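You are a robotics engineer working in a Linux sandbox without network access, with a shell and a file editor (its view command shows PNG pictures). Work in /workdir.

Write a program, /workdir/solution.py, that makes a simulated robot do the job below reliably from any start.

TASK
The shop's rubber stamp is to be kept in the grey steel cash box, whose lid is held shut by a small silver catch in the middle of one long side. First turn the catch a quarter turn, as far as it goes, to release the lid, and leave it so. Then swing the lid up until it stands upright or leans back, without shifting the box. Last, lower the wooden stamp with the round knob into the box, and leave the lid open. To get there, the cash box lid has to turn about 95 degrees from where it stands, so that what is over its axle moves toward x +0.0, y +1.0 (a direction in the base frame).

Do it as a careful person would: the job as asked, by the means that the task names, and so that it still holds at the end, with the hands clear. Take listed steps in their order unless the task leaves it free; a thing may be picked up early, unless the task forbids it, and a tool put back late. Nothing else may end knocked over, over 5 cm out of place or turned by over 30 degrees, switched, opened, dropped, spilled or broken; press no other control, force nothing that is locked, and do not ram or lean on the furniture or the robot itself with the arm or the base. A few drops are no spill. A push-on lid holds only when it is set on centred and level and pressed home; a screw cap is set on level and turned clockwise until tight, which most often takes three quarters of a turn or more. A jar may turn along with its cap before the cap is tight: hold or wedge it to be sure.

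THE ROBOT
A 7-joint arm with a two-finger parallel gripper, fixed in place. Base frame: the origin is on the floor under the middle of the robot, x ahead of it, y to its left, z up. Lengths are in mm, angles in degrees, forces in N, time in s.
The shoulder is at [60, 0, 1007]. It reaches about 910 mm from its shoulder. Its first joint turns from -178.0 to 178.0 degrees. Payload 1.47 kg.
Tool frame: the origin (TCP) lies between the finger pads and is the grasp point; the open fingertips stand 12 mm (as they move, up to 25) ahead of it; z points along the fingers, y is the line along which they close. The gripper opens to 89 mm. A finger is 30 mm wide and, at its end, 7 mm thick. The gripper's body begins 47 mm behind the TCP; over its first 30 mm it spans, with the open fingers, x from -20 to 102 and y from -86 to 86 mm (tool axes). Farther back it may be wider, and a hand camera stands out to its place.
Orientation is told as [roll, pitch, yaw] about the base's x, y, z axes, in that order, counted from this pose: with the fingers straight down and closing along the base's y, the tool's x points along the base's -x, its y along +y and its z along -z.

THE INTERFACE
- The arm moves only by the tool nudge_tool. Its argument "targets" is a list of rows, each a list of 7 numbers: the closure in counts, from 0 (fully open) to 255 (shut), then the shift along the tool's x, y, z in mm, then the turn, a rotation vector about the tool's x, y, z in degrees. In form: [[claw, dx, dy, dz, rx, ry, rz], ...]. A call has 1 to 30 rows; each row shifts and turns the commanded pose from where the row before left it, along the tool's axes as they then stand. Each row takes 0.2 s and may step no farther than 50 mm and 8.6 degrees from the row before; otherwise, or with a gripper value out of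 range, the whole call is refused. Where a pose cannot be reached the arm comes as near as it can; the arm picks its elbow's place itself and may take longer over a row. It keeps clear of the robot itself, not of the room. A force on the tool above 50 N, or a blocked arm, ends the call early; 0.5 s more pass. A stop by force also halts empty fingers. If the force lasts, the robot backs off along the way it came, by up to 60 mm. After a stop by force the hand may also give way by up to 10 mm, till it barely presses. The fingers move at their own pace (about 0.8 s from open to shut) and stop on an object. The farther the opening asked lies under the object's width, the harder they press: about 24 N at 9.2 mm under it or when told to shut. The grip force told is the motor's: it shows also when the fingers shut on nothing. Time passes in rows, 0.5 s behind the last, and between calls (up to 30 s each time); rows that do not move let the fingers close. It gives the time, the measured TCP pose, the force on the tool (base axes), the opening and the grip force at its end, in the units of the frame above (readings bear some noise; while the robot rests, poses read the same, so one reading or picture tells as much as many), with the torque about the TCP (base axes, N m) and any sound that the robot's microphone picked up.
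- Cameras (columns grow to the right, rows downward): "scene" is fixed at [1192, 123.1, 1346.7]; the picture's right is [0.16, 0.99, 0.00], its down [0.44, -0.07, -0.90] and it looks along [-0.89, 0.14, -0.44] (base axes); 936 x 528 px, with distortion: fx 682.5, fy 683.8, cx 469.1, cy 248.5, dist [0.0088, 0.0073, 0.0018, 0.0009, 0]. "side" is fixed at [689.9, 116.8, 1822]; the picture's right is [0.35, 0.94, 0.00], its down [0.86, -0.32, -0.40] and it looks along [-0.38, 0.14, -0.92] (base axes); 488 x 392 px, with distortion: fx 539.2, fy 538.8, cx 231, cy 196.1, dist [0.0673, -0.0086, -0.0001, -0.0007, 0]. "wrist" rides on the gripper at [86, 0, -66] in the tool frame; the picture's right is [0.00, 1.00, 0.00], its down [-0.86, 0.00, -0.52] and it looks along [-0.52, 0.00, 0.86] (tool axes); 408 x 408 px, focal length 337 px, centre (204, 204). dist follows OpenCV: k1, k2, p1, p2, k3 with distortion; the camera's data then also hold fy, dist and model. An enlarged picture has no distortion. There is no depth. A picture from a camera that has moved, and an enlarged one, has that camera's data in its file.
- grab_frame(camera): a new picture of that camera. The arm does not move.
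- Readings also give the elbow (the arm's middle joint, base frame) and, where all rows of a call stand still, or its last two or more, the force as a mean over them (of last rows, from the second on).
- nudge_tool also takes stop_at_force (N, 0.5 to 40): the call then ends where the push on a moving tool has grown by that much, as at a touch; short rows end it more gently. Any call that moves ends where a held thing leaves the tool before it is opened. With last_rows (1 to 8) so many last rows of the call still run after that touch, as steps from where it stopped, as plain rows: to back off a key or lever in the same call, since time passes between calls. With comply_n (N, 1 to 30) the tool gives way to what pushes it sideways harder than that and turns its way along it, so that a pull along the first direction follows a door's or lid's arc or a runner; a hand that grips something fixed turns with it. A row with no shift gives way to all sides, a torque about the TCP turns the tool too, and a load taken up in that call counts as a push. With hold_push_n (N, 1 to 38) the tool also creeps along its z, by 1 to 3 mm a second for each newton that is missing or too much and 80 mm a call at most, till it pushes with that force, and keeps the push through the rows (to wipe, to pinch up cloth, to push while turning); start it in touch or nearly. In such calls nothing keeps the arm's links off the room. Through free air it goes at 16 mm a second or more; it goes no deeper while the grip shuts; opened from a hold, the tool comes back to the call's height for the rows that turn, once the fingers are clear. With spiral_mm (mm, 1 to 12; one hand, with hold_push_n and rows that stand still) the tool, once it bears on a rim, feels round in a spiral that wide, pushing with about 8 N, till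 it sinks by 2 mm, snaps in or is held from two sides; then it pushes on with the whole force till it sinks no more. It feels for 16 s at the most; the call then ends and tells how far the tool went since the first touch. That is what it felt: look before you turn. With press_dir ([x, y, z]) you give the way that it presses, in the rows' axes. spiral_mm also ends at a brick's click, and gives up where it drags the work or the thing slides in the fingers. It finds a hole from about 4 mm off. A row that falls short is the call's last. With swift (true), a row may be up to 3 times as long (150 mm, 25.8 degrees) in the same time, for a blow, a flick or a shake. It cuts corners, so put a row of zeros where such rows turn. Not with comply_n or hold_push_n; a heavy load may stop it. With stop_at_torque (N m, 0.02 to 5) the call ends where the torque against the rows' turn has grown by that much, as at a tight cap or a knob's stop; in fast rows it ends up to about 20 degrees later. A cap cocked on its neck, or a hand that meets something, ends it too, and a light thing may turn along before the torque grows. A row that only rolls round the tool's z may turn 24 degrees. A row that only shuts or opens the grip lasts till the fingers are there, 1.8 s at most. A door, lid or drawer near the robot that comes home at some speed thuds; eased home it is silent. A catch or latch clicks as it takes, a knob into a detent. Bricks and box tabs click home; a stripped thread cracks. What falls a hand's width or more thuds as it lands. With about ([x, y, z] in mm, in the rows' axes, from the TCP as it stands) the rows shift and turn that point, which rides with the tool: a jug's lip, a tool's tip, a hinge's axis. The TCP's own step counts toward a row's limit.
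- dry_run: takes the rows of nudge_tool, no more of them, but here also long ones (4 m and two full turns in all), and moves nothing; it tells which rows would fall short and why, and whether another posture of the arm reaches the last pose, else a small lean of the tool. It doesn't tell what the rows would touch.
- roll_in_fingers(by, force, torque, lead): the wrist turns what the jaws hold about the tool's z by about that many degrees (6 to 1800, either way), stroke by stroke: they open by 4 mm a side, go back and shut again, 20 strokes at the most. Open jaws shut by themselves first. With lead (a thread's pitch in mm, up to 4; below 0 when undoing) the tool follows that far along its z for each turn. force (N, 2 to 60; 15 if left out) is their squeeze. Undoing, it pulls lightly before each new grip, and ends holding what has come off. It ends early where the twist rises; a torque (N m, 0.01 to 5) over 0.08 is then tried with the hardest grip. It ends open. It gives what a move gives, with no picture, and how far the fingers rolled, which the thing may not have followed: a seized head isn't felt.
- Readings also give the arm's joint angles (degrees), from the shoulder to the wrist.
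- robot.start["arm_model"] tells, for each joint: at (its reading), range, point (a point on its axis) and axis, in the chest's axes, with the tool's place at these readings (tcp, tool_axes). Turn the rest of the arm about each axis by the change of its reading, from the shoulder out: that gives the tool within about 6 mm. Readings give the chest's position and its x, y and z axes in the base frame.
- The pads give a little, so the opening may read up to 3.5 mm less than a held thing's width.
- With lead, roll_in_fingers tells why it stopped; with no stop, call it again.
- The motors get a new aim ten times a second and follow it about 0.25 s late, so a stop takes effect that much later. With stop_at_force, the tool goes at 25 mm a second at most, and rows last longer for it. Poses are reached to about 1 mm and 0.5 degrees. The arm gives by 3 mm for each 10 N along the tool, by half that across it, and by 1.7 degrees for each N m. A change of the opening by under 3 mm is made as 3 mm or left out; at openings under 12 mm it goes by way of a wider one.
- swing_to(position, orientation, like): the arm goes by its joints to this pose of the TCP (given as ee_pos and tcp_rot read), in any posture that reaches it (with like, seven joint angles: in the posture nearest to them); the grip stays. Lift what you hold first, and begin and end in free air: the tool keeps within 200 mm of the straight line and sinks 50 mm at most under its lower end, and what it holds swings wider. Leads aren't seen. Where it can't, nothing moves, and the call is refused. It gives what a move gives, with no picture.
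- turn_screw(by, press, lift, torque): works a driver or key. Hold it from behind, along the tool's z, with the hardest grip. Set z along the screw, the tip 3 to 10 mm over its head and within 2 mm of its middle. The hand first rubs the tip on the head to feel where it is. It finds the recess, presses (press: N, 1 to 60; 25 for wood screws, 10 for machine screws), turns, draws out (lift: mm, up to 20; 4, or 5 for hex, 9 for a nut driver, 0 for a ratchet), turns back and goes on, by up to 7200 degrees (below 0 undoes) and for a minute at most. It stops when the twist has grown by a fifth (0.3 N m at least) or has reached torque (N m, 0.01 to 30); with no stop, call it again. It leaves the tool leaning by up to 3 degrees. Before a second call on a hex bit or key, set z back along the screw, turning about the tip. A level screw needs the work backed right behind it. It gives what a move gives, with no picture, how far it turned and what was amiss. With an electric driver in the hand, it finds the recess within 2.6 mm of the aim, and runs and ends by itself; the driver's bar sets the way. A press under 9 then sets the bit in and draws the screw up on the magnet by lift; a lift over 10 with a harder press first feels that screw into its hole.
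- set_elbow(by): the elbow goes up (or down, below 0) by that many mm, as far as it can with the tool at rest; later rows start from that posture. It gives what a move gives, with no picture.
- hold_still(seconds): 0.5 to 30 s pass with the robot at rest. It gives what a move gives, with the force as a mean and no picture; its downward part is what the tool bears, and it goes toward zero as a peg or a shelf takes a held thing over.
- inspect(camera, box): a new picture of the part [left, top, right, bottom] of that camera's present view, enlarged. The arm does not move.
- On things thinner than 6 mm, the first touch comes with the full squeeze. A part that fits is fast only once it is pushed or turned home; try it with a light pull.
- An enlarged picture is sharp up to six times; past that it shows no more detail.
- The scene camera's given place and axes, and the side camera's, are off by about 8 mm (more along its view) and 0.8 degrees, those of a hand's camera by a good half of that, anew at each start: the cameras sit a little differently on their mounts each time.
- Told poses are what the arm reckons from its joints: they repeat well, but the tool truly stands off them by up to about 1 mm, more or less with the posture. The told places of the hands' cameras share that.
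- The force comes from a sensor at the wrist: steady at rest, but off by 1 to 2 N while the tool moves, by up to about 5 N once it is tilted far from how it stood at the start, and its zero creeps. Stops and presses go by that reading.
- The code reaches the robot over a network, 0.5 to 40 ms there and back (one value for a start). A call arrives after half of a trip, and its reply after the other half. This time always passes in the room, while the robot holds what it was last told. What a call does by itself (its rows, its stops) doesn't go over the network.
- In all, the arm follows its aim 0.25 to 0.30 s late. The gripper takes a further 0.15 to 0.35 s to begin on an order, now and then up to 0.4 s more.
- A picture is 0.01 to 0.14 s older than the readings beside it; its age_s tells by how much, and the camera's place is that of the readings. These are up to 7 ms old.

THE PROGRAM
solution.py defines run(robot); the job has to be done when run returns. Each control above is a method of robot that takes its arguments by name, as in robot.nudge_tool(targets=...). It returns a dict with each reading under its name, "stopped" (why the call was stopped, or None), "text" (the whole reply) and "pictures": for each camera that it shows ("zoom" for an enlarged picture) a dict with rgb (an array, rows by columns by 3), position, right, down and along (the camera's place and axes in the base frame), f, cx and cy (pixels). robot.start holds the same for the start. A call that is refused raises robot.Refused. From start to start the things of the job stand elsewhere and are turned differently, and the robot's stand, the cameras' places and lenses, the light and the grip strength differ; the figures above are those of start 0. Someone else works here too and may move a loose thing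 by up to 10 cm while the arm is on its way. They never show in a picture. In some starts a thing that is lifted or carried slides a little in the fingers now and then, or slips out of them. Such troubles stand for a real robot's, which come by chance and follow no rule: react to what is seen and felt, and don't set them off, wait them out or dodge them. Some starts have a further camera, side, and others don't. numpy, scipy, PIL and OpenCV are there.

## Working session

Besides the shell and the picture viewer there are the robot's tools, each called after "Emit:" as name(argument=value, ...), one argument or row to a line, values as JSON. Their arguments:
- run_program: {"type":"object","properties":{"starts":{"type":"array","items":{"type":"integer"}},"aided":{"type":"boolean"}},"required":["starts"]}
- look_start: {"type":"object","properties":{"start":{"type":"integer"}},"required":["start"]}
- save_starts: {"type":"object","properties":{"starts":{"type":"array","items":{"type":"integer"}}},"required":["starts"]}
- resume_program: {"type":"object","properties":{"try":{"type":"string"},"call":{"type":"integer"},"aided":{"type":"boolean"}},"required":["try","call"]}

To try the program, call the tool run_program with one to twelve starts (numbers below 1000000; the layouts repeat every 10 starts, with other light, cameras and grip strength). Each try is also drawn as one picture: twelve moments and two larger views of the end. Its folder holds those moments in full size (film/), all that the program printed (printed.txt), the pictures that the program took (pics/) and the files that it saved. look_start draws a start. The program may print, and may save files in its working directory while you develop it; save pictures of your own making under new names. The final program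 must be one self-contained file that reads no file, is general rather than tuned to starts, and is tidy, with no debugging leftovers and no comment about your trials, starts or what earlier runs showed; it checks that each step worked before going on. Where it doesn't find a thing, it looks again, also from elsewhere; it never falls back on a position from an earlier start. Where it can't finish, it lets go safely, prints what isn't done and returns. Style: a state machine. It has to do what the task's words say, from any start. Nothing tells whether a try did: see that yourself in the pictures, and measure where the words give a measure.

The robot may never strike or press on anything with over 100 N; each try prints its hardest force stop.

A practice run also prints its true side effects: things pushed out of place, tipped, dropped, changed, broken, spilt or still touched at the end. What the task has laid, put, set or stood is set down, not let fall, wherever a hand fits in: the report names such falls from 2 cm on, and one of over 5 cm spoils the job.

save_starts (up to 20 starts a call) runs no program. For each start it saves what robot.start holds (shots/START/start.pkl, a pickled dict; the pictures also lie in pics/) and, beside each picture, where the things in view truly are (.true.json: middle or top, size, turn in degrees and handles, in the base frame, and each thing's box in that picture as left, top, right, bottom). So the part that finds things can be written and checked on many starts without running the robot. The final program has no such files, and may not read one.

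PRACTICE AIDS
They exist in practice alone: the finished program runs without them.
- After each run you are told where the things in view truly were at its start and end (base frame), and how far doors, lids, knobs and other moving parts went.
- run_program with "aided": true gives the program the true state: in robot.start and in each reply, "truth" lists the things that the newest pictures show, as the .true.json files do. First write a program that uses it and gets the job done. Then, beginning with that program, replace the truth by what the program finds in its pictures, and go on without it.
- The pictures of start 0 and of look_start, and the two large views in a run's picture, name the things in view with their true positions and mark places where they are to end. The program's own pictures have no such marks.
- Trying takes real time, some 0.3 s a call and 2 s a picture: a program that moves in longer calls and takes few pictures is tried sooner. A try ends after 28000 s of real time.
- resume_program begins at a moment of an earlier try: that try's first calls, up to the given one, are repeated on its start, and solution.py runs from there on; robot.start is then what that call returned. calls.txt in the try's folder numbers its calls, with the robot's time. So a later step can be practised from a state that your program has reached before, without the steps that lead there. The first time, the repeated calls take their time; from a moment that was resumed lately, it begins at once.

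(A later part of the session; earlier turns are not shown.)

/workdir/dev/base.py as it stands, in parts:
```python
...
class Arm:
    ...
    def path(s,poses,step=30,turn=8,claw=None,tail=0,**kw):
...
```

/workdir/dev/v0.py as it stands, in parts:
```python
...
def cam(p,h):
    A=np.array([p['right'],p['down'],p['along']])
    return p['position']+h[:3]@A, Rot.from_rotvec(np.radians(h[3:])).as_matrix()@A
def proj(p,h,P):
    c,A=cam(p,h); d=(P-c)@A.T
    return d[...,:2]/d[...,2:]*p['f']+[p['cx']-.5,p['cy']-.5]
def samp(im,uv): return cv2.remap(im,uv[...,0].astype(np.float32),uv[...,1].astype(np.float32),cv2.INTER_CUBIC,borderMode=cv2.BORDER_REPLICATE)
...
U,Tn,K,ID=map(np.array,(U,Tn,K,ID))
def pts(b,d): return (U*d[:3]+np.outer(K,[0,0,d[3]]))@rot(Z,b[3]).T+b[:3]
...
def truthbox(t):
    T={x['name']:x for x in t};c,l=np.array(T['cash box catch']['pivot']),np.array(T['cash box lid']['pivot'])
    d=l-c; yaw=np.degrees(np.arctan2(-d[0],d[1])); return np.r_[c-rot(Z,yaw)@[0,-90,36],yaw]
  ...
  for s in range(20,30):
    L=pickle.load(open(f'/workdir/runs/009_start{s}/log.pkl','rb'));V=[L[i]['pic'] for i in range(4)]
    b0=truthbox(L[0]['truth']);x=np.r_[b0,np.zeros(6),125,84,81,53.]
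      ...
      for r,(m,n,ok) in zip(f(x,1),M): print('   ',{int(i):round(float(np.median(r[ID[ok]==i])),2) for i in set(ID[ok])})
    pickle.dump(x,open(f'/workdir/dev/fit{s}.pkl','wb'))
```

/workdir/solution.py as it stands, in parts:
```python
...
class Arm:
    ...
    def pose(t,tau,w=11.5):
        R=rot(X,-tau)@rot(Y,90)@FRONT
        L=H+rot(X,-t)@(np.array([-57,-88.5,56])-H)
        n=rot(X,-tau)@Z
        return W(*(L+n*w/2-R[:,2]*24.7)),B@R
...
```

View /workdir/dev/g.png

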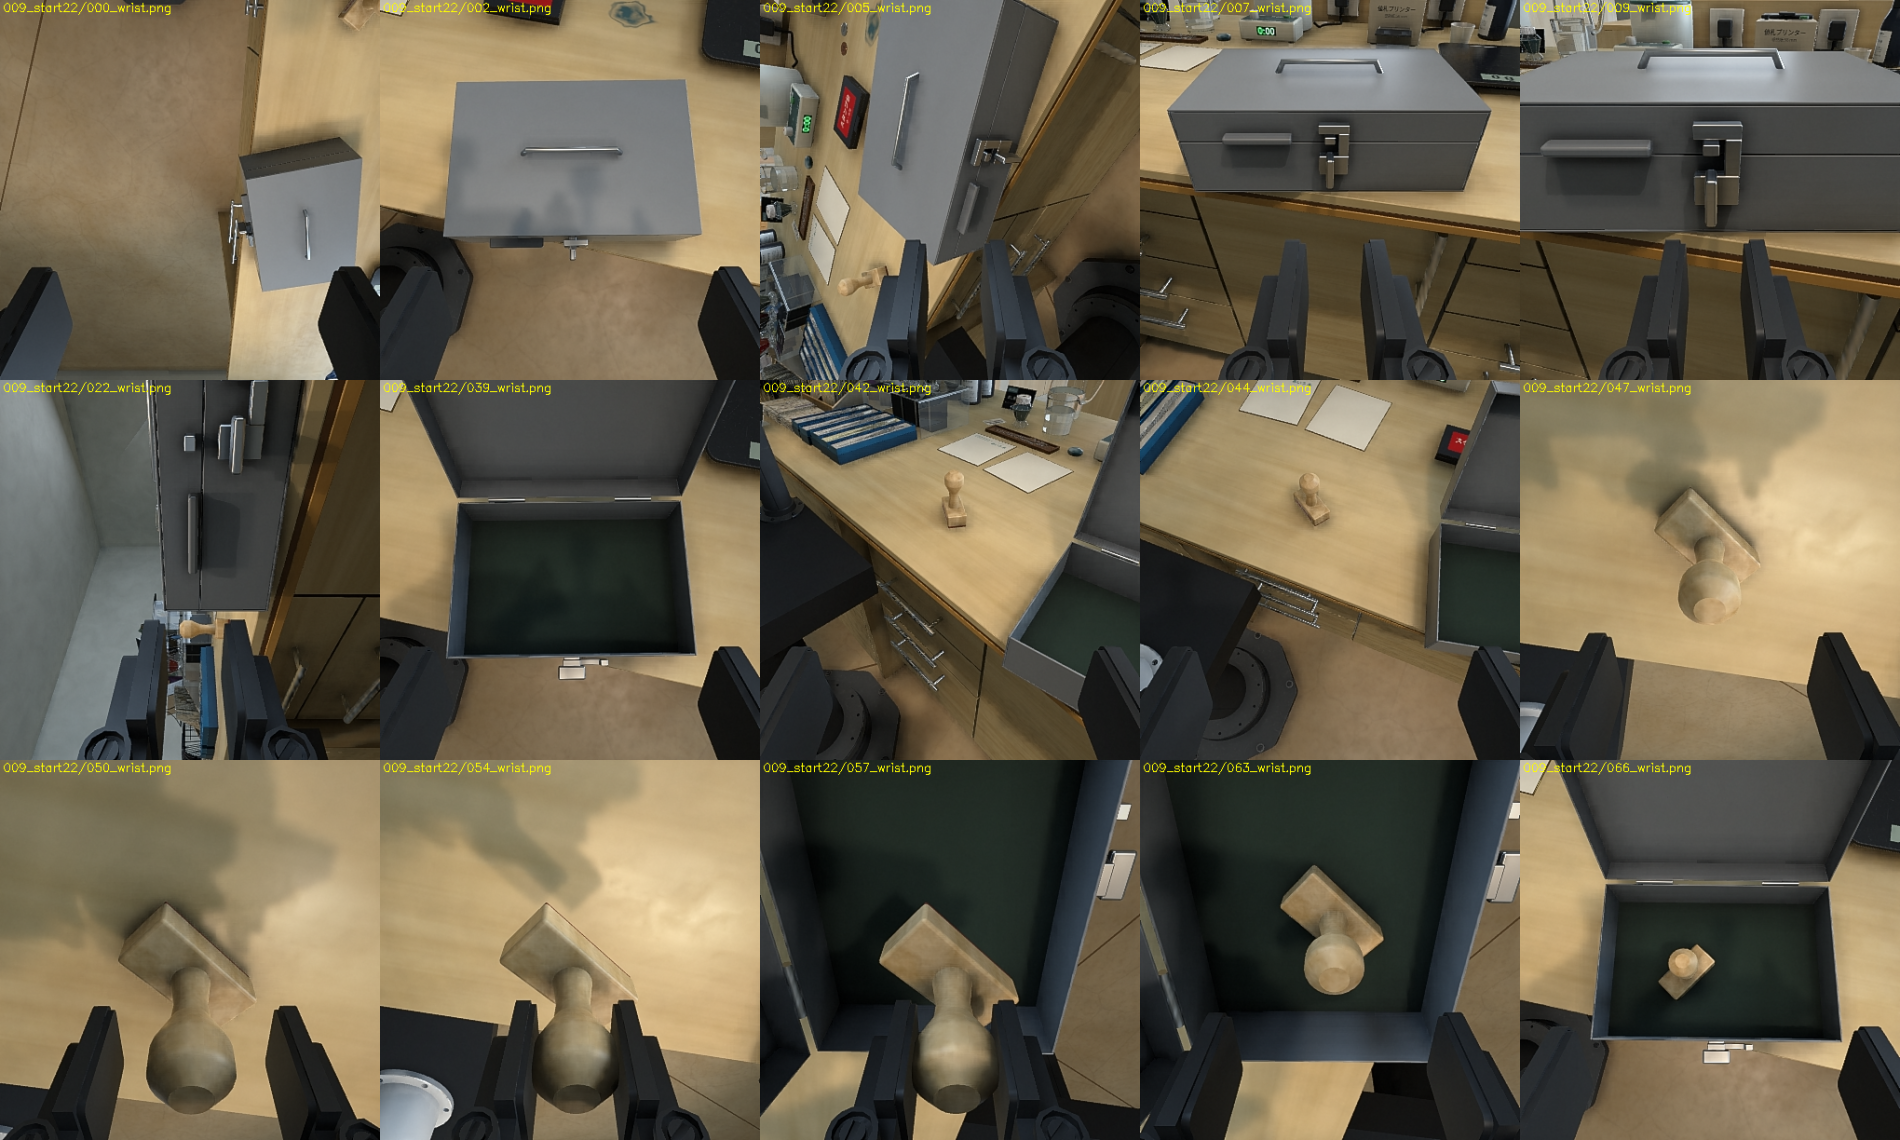

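View /workdir/dev/g2.png

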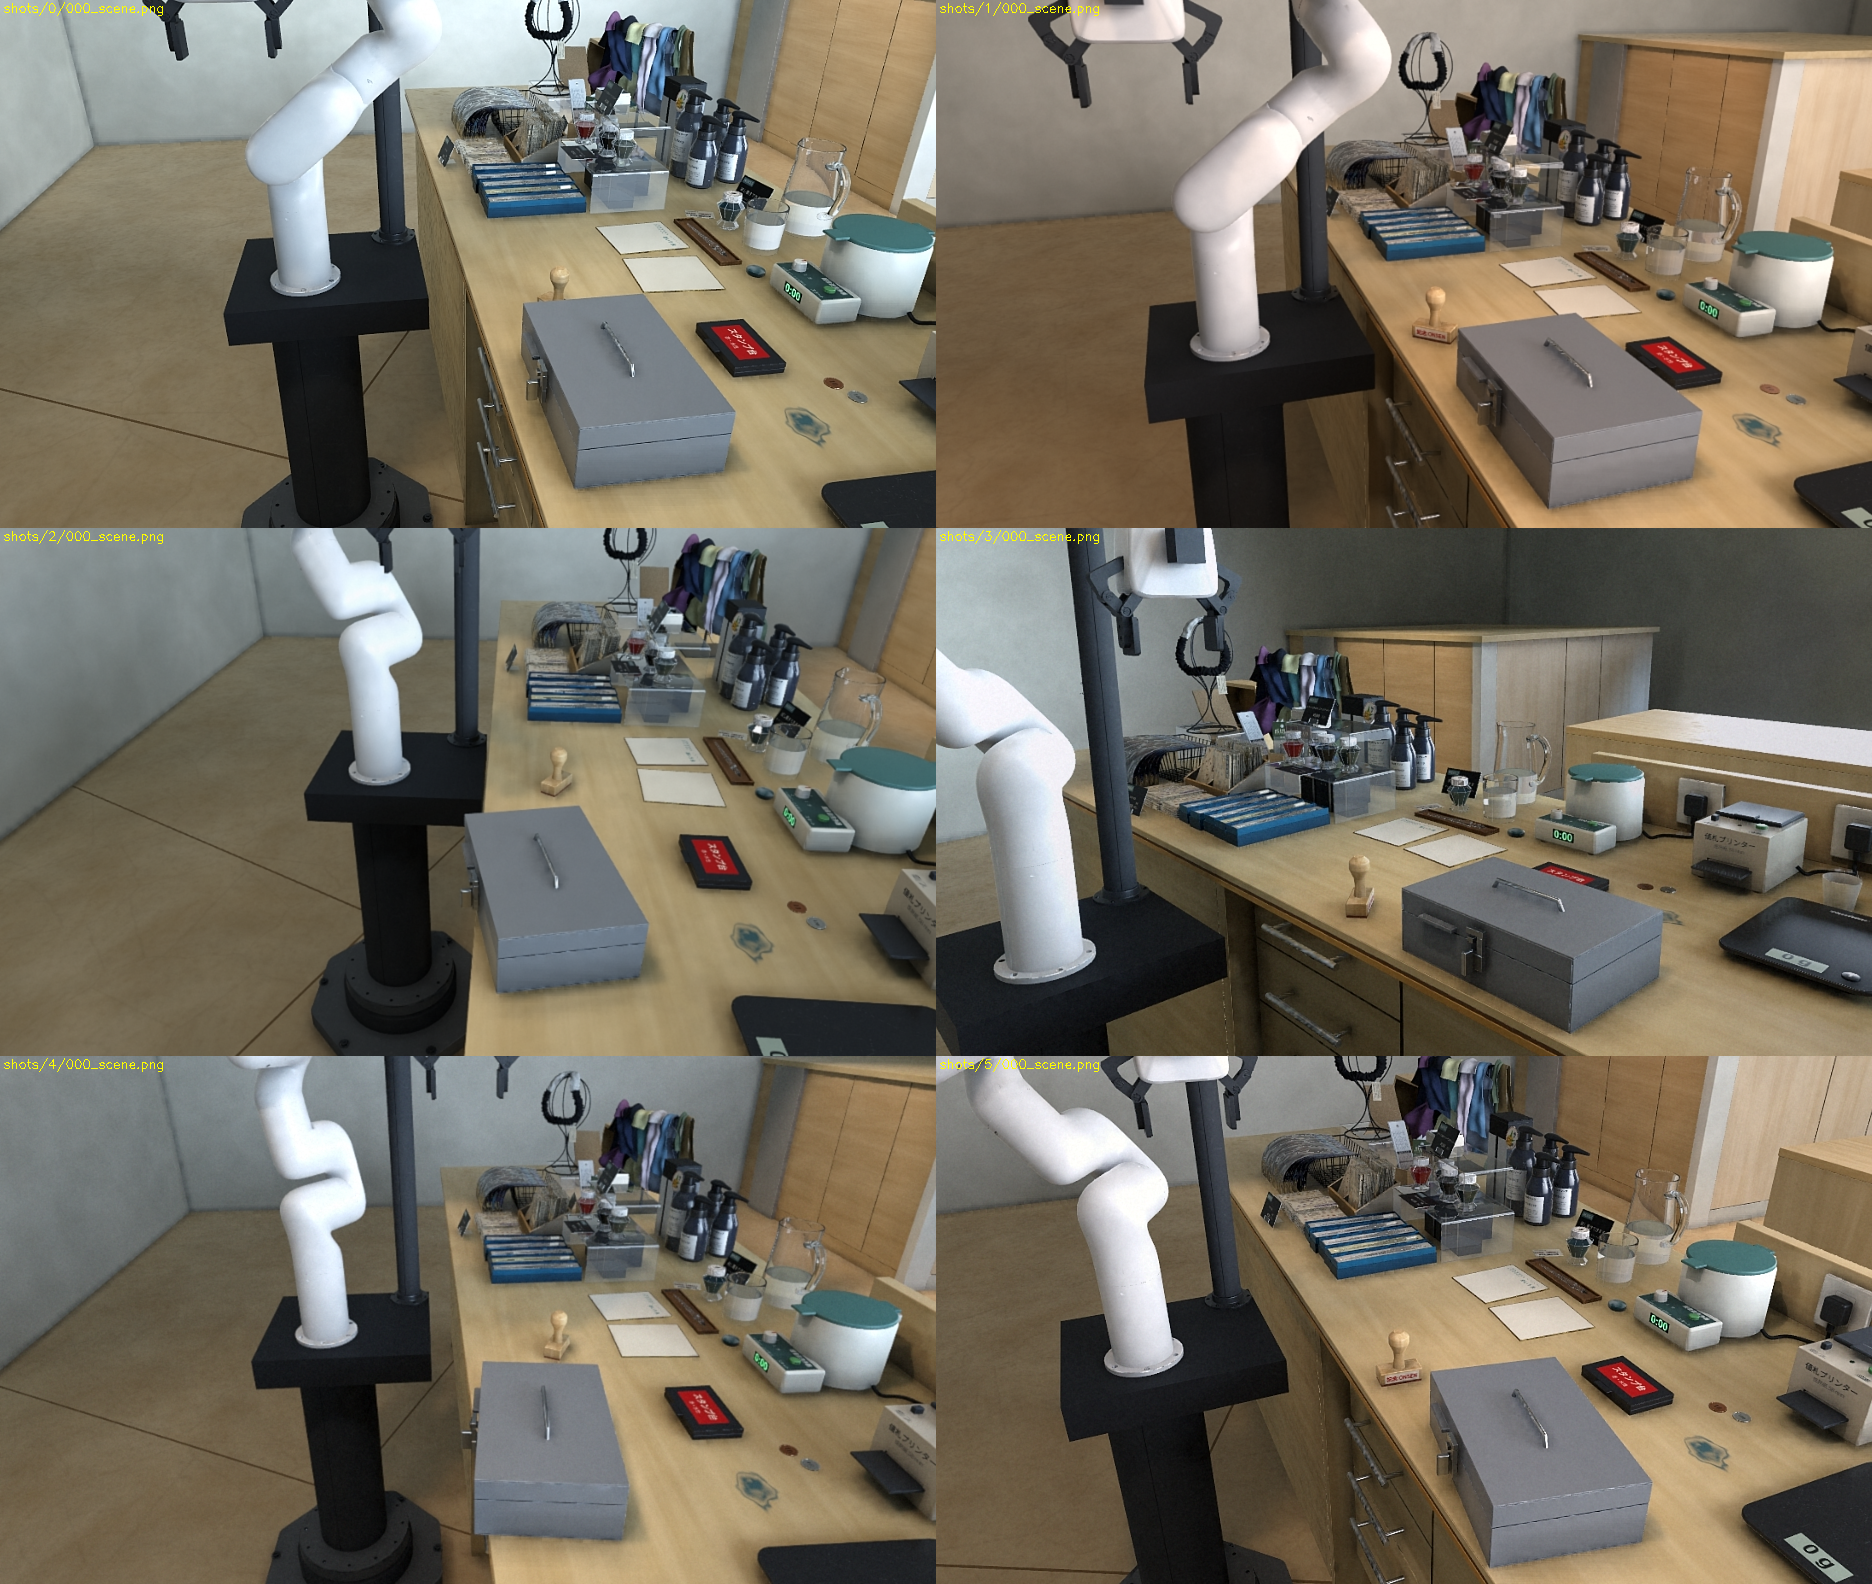

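```bash
cd /workdir && python3 - <<'E'
import pickle,numpy as np,re
np.set_printoptions(precision=1,suppress=True,linewidth=200)
for s in range(20,30):
    L=pickle.load(open(f'runs/009_start{s}/log.pkl','rb'))
    out=[]
    for i,l in enumerate(L[:10]):
        for t in l['truth']:
            if 'souv' in t['name']: out.append((i,[round(v) for v in t['centre'][:2]]))
    print(s,out)
print([t for t in L[8]['truth'] if 'souv' in t['name']])
print({k:(v if k!='rgb' else v.shape) for k,v in L[0]['pic'].items()})
for s in range(10):
    S=pickle.load(open(f'shots/{s}/start.pkl','rb'))
    print(s,S['chest position'],S['ee_pos'],S['tcp_rot'],S['joint angles'],list(S['pictures']))
print({k:(v if k!='rgb' else v.shape) for k,v in S['pictures']['scene'].items()})
print(S.keys()); print(S['arm_model'])
E
grep -o "^  t [0-9.]* \[[^]]*\] \[[^]]*\]\| q \[[^]]*\] el \[[^]]*\]" runs/009_start22/trace.txt | paste - - | tail -16
```

```text
20 [(0, [339, 395]), (1, [339, 395]), (2, [339, 395]), (3, [339, 395]), (4, [339, 395]), (5, [339, 395]), (6, [339, 395]), (7, [339, 395]), (8, [339, 395]), (9, [339, 395])]
21 [(0, [246, 286]), (1, [246, 286]), (2, [246, 286]), (3, [246, 286]), (4, [246, 286]), (5, [246, 286]), (6, [246, 286]), (7, [246, 286]), (8, [246, 286]), (9, [246, 286])]
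22 [(0, [212, 351]), (1, [212, 351]), (2, [212, 351]), (3, [212, 351]), (4, [212, 351]), (5, [212, 351]), (6, [212, 351]), (7, [212, 351]), (8, [212, 351]), (9, [212, 351])]
23 [(0, [329, 339]), (1, [329, 339]), (2, [329, 339]), (3, [329, 339]), (4, [329, 339]), (5, [329, 339]), (6, [329, 339]), (7, [329, 339]), (8, [329, 339]), (9, [329, 339])]
24 [(0, [270, 440]), (1, [270, 440]), (2, [270, 440]), (3, [270, 440]), (4, [270, 440]), (5, [270, 440]), (6, [270, 440]), (7, [270, 440]), (8, [270, 440]), (9, [270, 440])]
25 [(0, [375, 332]), (1, [375, 332]), (2, [375, 332]), (3, [375, 332]), (4, [375, 332]), (5, [375, 332]), (6, [375, 332]), (7, [375, 332]), (8, [375, 332]), (9, [375, 332])]
26 [(0, [343, 319]), (1, [343, 319]), (2, [343, 319]), (3, [343, 319]), (4, [343, 319]), (5, [343, 319]), (6, [343, 319]), (7, [343, 319]), (8, [343, 319]), (9, [343, 319])]
27 [(0, [219, 460]), (1, [219, 460]), (2, [219, 460]), (3, [219, 460]), (4, [219, 460]), (5, [219, 460]), (6, [219, 460]), (7, [219, 460]), (8, [219, 460]), (9, [219, 460])]
28 [(0, [312, 356]), (1, [312, 356]), (2, [312, 356]), (3, [312, 356]), (4, [312, 356]), (5, [312, 356]), (6, [312, 356]), (7, [312, 356]), (8, [312, 356]), (9, [312, 356])]
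29 [(0, [260, 286]), (1, [260, 286]), (2, [260, 286]), (3, [260, 286]), (4, [260, 286]), (5, [260, 286]), (6, [260, 286]), (7, [260, 286]), (8, [260, 286]), (9, [260, 286])]
[{'name': 'souvenir stamp', 'centre': [260.0, 286.0, 839.0], 'size': [62.0, 30.0, 78.0], 'yaw': -104.0, 'tilt': 0, 'foot_top_z': [800.0, 878.0]}]
{'position': array([ 560.4,  235.9, 1187.8]), 'right': array([ 1.,  0., -0.]), 'down': array([ 0. , -1. , -0.2]), 'along': array([-0. ,  0.2, -1. ]), 'f': 337.0, 'cx': 204.0, 'cy': 204.0, 'age_s': 0.054, 'rgb': (408, 408, 3)}
0 [0.1, 0.3, 1007.0] [391.3, -20.3, 1212.7] [-0.1, 0.0, 0.0] [-99.2, -49.6, 42.6, 92.8, 37.3, 121.8, 133.5] ['scene', 'wrist', 'side']
1 [0.1, 0.1, 1007.1] [384.1, -81.1, 1184.0] [0.1, -0.1, 0.2] [-103.5, -49.8, 43.3, 100.1, 35.7, 115.8, 124.9] ['scene', 'wrist', 'side']
2 [0.1, 0.1, 1006.9] [290.3, 135.8, 1194.5] [0.0, 0.0, 0.0] [59.6, -36.3, -15.8, 108.9, -9.6, 106.1, -136.0] ['scene', 'wrist', 'side']
3 [0.1, -0.2, 1007.0] [302.5, 105.9, 1176.9] [0.0, 0.0, -0.1] [60.5, -39.9, -19.8, 113.0, -12.9, 104.8, -138.2] ['scene', 'wrist', 'side']
4 [0.1, 0.0, 1007.0] [271.5, 282.0, 1243.1] [0.0, 0.0, 0.0] [52.8, -14.2, 0.2, 85.0, 0.1, 109.2, -126.9] ['scene', 'wrist', 'side']
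5 [-0.2, 0.1, 1006.7] [305.7, 96.4, 1177.4] [0.0, 0.0, 0.0] [63.8, -41.4, -22.2, 112.9, -15.1, 105.7, -137.4] ['scene', 'wrist', 'side']
6 [-0.0, -0.1, 1007.0] [374.1, -38.6, 1181.9] [0.1, 0.1, 0.0] [-81.1, -43.6, 39.2, 104.0, 27.7, 110.2, 139.6] ['scene', 'wrist', 'side']
7 [-0.0, -0.0, 1006.9] [318.7, 32.9, 1244.7] [0.0, 0.0, 0.0] [72.6, -40.7, -29.1, 95.4, -21.4, 119.7, -141.2] ['scene', 'wrist', 'side']
8 [-0.0, -0.1, 1007.1] [361.2, -16.9, 1240.0] [0.0, 0.0, 0.0] [79.9, -42.4, -38.1, 90.8, -29.1, 121.3, -146.3] ['scene', 'wrist', 'side']
9 [0.1, -0.1, 1007.0] [319.8, 232.3, 1199.9] [0.0, 0.0, 0.1] [44.2, -19.3, -1.7, 97.5, -0.6, 101.7, -137.7] ['scene', 'wrist', 'side']
{'position': array([1203.2,   45.5, 1155.3]), 'right': array([0.3, 1. , 0. ]), 'down': array([ 0.2, -0.1, -1. ]), 'along': array([-0.9,  0.3, -0.2]), 'f': 664.1, 'cx': 469.1, 'cy': 248.5, 'fy': 665.3, 'dist': array([0., 0., 0., 0., 0.]), 'model': 'radial', 'age_s': 0.062, 'rgb': (528, 936, 3)}
dict_keys(['stopped', 'text', 'time_s', 'ee_pos', 'tcp_rot', 'wrist_force', 'torque', 'grip_width', 'finger_force', 'joint angles', 'elbow', 'chest position', 'chest axes', 'pictures', 'arm_model'])
{'at': [44.18, -19.26, -1.72, 97.51, -0.57, 101.71, -137.68], 'range': [[-175.0, 175.0], [-116.0, 118.0], [-175.0, 175.0], [-3.0, 181.0], [-175.0, 175.0], [-95.0, 178.0], [-175.0, 175.0]], 'point': [[60.0, 0.0, 0.0], [60.0, 0.0, 0.0], [-9.3, -67.3, 276.6], [27.3, -33.9, 293.9], [263.7, 181.1, 439.5], [263.7, 181.1, 439.5], [319.8, 232.5, 342.5]], 'axis': [[0.0, 0.0, 1.0], [-0.6969, 0.7172, 0.0], [-0.2365, -0.2298, 0.9441], [-0.6763, 0.7366, 0.0099], [0.7226, 0.6607, 0.2034], [-0.6748, 0.738, 0.0002], [0.0003, 0.0005, -1.0]], 'slides': [False, False, False, False, False, False, False], 'tcp': [319.9, 232.5, 192.7], 'tool_axes':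 [[-1.0, -0.002, -0.0003], [-0.002, 1.0, 0.0005], [0.0003, 0.0005, -1.0]]}
  t 46.0 [461.3, 424.7, 1036.3] [-30.6, 0.4, -167.8]	 q [20.9, 10.1, 18.2, 100.8, 28.4, 58.2, 13.3] el [147.9, 50.9, 1287.1]
  t 47.9 [464.3, 407.9, 1061.5] [-29.9, 0.3, -167.8]	 q [19.7, 8.1, 17.3, 98.9, 27.7, 62.8, 13.7] el [141.0, 45.0, 1290.1]
  t 50.8 [562.5, 223.5, 1070.3] [0.5, 44.7, -77.5]	 q [-1.5, 12.8, 9.2, 93.8, 43.2, 81.0, -104.8] el [176.1, 5.0, 1281.0]
  t 53.4 [495.2, 84.4, 992.0] [0.8, 77.8, -41.7]	 q [-16.3, 43.5, 9.1, 73.5, 39.7, 127.8, -138.4] el [292.0, -58.8, 1184.1]
  t 55.3 [350.9, 89.9, 1122.4] [0.5, 54.8, -67.4]	 q [-21.0, -17.1, 2.7, 120.0, 43.1, 113.0, -126.9] el [27.0, 15.0, 1302.0]
  t 59.0 [213.3, 349.4, 923.0] [0.3, 0.0, -77.3]	 q [-1.2, -31.4, 62.0, 137.6, 31.1, 62.0, -61.5] el [-70.1, 49.0, 1270.0]
  t 60.5 [212.4, 350.0, 922.8] [0.3, 0.0, -77.3]	 q [-1.2, -31.4, 62.1, 137.5, 31.1, 62.0, -61.4] el [-70.1, 49.0, 1270.0]
  t 63.3 [212.8, 349.9, 872.2] [0.3, 0.0, -77.3]	 q [-6.0, -26.4, 70.8, 141.8, 31.9, 51.9, -60.8] el [-48.9, 60.9, 1276.8]
  t 65.0 [212.8, 349.9, 872.3] [0.3, 0.0, -77.3]	 q [-5.9, -26.4, 70.8, 141.8, 32.0, 51.9, -60.8] el [-48.9, 60.9, 1276.8]
  t 67.3 [212.3, 350.6, 942.0] [0.3, 0.0, -77.3]	 q [0.4, -31.9, 59.3, 135.5, 29.8, 65.2, -60.8] el [-73.1, 43.9, 1270.0]
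  t 72.1 [517.3, 295.3, 943.1] [-0.1, 0.1, -167.4]	 q [-90.2, -34.0, 109.1, 100.0, 34.0, 71.0, -2.4] el [110.0, 178.1, 1240.0]
  t 74.2 [517.6, 295.0, 890.8] [-0.1, 0.2, -167.4]	 q [-91.8, -37.5, 112.7, 104.2, 38.4, 64.9, -5.1] el [114.8, 193.1, 1227.1]
  t 78.3 [517.9, 295.0, 876.6] [0.0, 0.1, -167.4]	 q [-92.5, -38.7, 113.9, 104.9, 39.7, 63.4, -5.9] el [116.8, 197.1, 1221.9]
  t 80.0 [517.1, 295.3, 876.4] [0.0, 0.1, -167.4]	 q [-92.4, -38.6, 113.8, 105.0, 39.7, 63.4, -5.8] el [115.9, 196.9, 1223.2]
  t 81.8 [515.9, 296.1, 934.9] [0.0, 0.3, -167.9]	 q [-89.5, -35.0, 108.7, 101.0, 35.3, 70.1, -2.6] el [108.1, 181.9, 1237.0]
  t 84.9 [561.4, 224.7, 1069.8] [0.4, 45.2, -77.5]	 q [-125.7, -21.7, 120.5, 92.1, 61.1, 94.4, -113.4] el [173.9, 82.0, 1269.1]
```

```bash
cd /workdir && python3 - <<'E'
import json
for t in json.load(open('shots/2/pics/000_scene.true.json')):
    if isinstance(t,dict): print({k:v for k,v in t.items() if k not in('box',)})
    else: print(t)
E
```

```text
time_s
things
```

```bash
cd /workdir && python3 - <<'E'
import json
for t in json.load(open('shots/2/pics/000_scene.true.json'))['things']:
    print(t['name'],t.get('centre',t.get('pivot',t.get('top'))),t.get('size'))
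E
cat > dev/prof.py <<'E'
import sys; sys.path.insert(0,'/workdir/dev')
from v0 import *
# rectify the stamp onto the vertical plane through its axis that faces the camera
ims=[]
for s,i in [(22,4),(24,4),(22,6),(21,6),(25,6),(26,6),(22,12),(25,12)]:
    L=pickle.load(open(f'/workdir/runs/009_start{s}/log.pkl','rb'));x=pickle.load(open(f'/workdir/dev/fit{s}.pkl','rb'))
    p=L[i]['pic'];c=np.array([t for t in L[i]['truth'] if 'souv' in t['name']][0]['centre'])-[0,0,39]
    e=cam(p,x[4:10])[0]-c;u=np.cross(Z,e);u/=np.linalg.norm(u)
    a,z=np.meshgrid(np.arange(-40,40,.2),np.arange(100,-30,-.2))
    im=samp(p['rgb'],proj(p,x[4:10],c+a[...,None]*u+z[...,None]*Z))[...,::-1].copy()
    for k in range(0,90,10):
        cv2.line(im,(0,(100-k)*5),(60,(100-k)*5),(0,0,255));cv2.putText(im,str(k),(0,(100-k)*5),0,.5,(0,0,255))
    ims.append(im)
cv2.imwrite('/workdir/dev/g.png',np.vstack([np.hstack(ims[:4]),np.hstack(ims[4:])]))
E
python3 dev/prof.py
```

```text
cash box catch [566.0, 221.0, 844.0] None
cash box lid [542.0, 309.0, 876.0] None
souvenir stamp [212.0, 351.0, 839.0] [62.0, 30.0, 78.0]
```

View /workdir/dev/g.png

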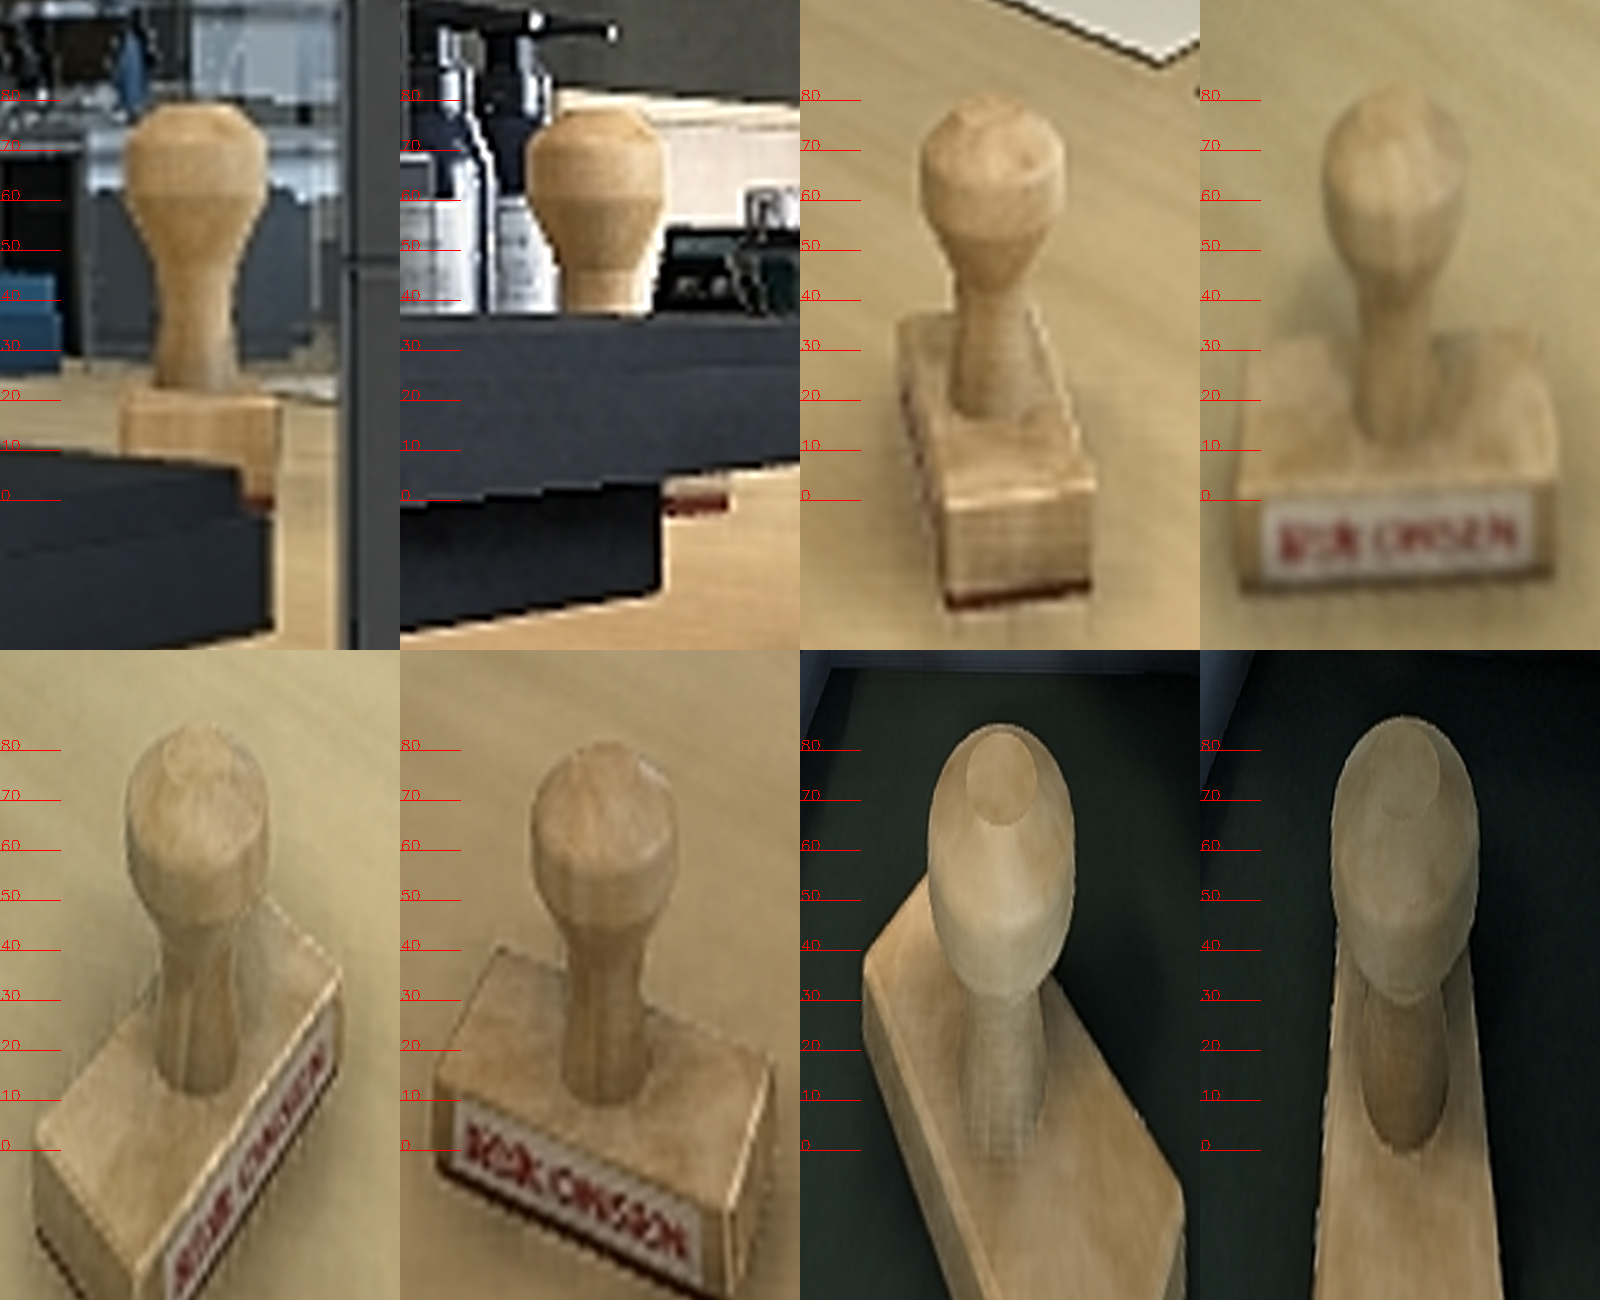

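```bash
mkdir -p /workdir/dev/parts && cd /workdir && cat > dev/parts/a_geometry.py <<'E'
"""Unlatch the cash box, swing its lid open and set the stamp down inside.

Lengths are in mm and angles in degrees. A pose is [x, y, z, yaw] in the base
frame. The box's own frame has its origin under the box's middle, x along the
long side, y toward the hinge and z up.
"""
from itertools import combinations, product

import cv2
import numpy as np
from scipy.optimize import least_squares
from scipy.spatial.transform import Rotation

X, Y, Z = np.eye(3)
COUNTER_Z = 800.0


# ---------------------------------------------------------------- geometry

def rot(axis, degrees):
    return Rotation.from_rotvec(np.radians(degrees) * axis).as_matrix()


def unit(vectors):
    return vectors / (np.linalg.norm(vectors, axis=-1, keepdims=True) + 1e-9)


def to_base(pose, points):
    return np.asarray(points, float) @ rot(Z, pose[3]).T + pose[:3]


def to_local(pose, points):
    return (np.asarray(points, float) - pose[:3]) @ rot(Z, pose[3])


def around(middle, reach, step):
    """Evenly spaced values from middle - reach to middle + reach."""
    count = int(reach / step)
    return middle + step * np.arange(-count, count + 1)


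class Block:
    """A cuboid between two corners, which may be turned about a pivot."""

    def __init__(self, low, high, turn=np.eye(3), pivot=np.zeros(3)):
        self.half = np.subtract(high, low) / 2
        self.middle = pivot + turn @ (np.add(high, low) / 2 - pivot)
        self.turn = turn

    def edges(self, eye, spacing):
        """Rows [point, direction] along the edges that face the eye."""
        seen_from = (eye - self.middle) @ self.turn
        margin = 0.02 * np.linalg.norm(seen_from)
        rows = []
        for (i, j), (a, b) in product(combinations(range(3), 2), product((-1, 1), repeat=2)):
            if max(a * seen_from[i] - self.half[i], b * seen_from[j] - self.half[j]) < margin:
                continue
            k = 3 - i - j
            count = max(1, round(2 * self.half[k] / spacing))
            points = np.zeros((count, 3))
            points[:, i], points[:, j] = a, b
            points[:, k] = (2 * np.arange(count) + 1) / count - 1
            points = (points * self.half) @ self.turn.T + self.middle
            rows.append(np.c_[points, np.tile(self.turn[:, k], (count, 1))])
        return np.vstack(rows)

    def hides(self, eye, points):
        """Which of the points lie behind the block, seen from the eye."""
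        origin = (eye - self.middle) @ self.turn
        ray = (points - eye) @ self.turn + 1e-9
        near, far = (-self.half - origin) / ray, (self.half - origin) / ray
        enter, leave = np.minimum(near, far).max(1), np.maximum(near, far).min(1)
        return (enter < leave) & (enter < 1 - 0.5 / np.linalg.norm(ray, axis=1))

    def distance(self, points):
        """How far each point is outside the block; below 0 inside it."""
        beyond = np.abs((points - self.middle) @ self.turn) - self.half
        return np.linalg.norm(np.maximum(beyond, 0), axis=-1) + np.minimum(beyond.max(-1), 0)
E
cat > dev/dims.py <<'E'
import sys; sys.path.insert(0,'/workdir/dev')
import v0
from v0 import *
np.set_printoptions(precision=2,suppress=True,linewidth=200)
def measure(p,h,b,d,rng,gam):
    im=cv2.GaussianBlur((p['rgb'].astype(np.float32)/255)**gam*255,(0,0),0.8)
    P=pts(b,d);uv=proj(p,h,P);t=proj(p,h,P+Tn@rot(Z,b[3]).T)-uv;t/=np.linalg.norm(t,axis=1)[:,None];n=t[:,::-1]*[1,-1]
    s=np.arange(-rng-2,rng+2.01,.125)
    pr=np.mean([samp(im,(uv+k*t)[:,None]+s[None,:,None]*n[:,None]) for k in(-3,-1.5,0,1.5,3)],0)
    pr=pr/(pr.mean(1,keepdims=True)+20)
    df=pr[:,24:-8]-pr[:,8:-24]
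    g=np.hypot(df.mean(2),2*(df[...,0]-df[...,2]))
    r=(pr[:,32:]+pr[:,:-32]-2*pr[:,16:-16]).mean(2)
    g=np.where(K[:,None]==1,r,g);s=s[16:-16]
    j=g.argmax(1);ok=(j>0)&(j<len(s)-1)&(g.max(1)>.05)&(uv>5).all(1)&(uv[:,0]<402)&(uv[:,1]<245)
    return uv+s[j][:,None]*n,n,ok
for gam in (1,):
  D=[]
  for s in range(20,30):
    L=pickle.load(open(f'/workdir/runs/009_start{s}/log.pkl','rb'));V=[L[i]['pic'] for i in range(4)]
    b0=truthbox(L[0]['truth']);x=pickle.load(open(f'/workdir/dev/fit{s}.pkl','rb'))
    for rng in (3,2):
        M=[measure(p,x[4:10],x[:4],x[10:],rng,gam) for p in V]
        def f(x,sep=False):
            r=[((proj(p,x[4:10],pts(x[:4],x[10:]))-m)*n).sum(1)[ok] for p,(m,n,ok) in zip(V,M)]
            return r if sep else np.concatenate(r+[x[4:7]/5*.3,x[7:10]/.3*.3])
        x=least_squares(f,x,loss='soft_l1',f_scale=.3).x
    print(s,x[:4]-b0,x[4:10],x[10:],np.median(abs(f(x))).round(2));D.append(np.r_[x[:4]-b0,x[4:]])
  print(np.mean(D,0),np.std(D,0))
E
python3 dev/dims.py
```

```text
20 [-0.4  -0.09  0.76 -0.05] [ 1.57 -1.22 10.15  0.13 -0.44 -0.45] [124.45  83.11  80.87  53.43] 0.13
21 [-0.56 -0.91  1.2   0.15] [-0.47 -4.01  7.3   0.21 -0.2   0.18] [124.69  83.8   80.97  53.76] 0.22
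22 [-1.26  0.3   1.52  0.26] [-0.64 -3.85  5.64  0.35  0.34 -0.18] [123.56  83.09  80.    53.01] 0.16
23 [ 0.43  0.6   0.68 -0.12] [ 2.6  -0.41 14.92 -0.09  0.26  0.1 ] [123.68  83.02  79.97  53.29] 0.22
24 [ 0.18 -0.08  0.64  0.12] [ 7.97 -0.28 -7.98  0.49  0.19  0.56] [124.33  83.73  80.74  53.25] 0.17
25 [-0.36  0.55  1.04  0.16] [-4.21 -1.93 -1.68 -0.08  0.17 -0.46] [124.3   83.39  80.55  53.07] 0.21
26 [ 0.48 -1.81  0.14  0.02] [  1.17   1.8  -10.43   0.2    0.22   0.26] [126.16  84.78  81.93  54.13] 0.23
27 [ 0.2  -0.75  1.46  0.2 ] [ 4.44 -2.94 -3.7   0.08 -0.05  0.2 ] [124.95  84.29  81.41  53.91] 0.33
28 [-1.42 -0.31  0.06 -0.25] [-3.72 -1.    5.47  0.12  0.11 -0.1 ] [123.04  82.49  79.7   52.9 ] 0.23
29 [-0.4  -0.88  1.07  0.07] [ 0.89  0.   -0.47 -0.35 -0.04 -0.3 ] [124.19  83.95  80.54  53.43] 0.23
[ -0.31  -0.34   0.86   0.05   0.96  -1.38   1.92   0.11   0.06  -0.02 124.33  83.57  80.67  53.42] [0.62 0.72 0.47 0.15 3.43 1.74 7.7  0.22 0.23 0.32 0.81 0.64 0.65 0.38]
```

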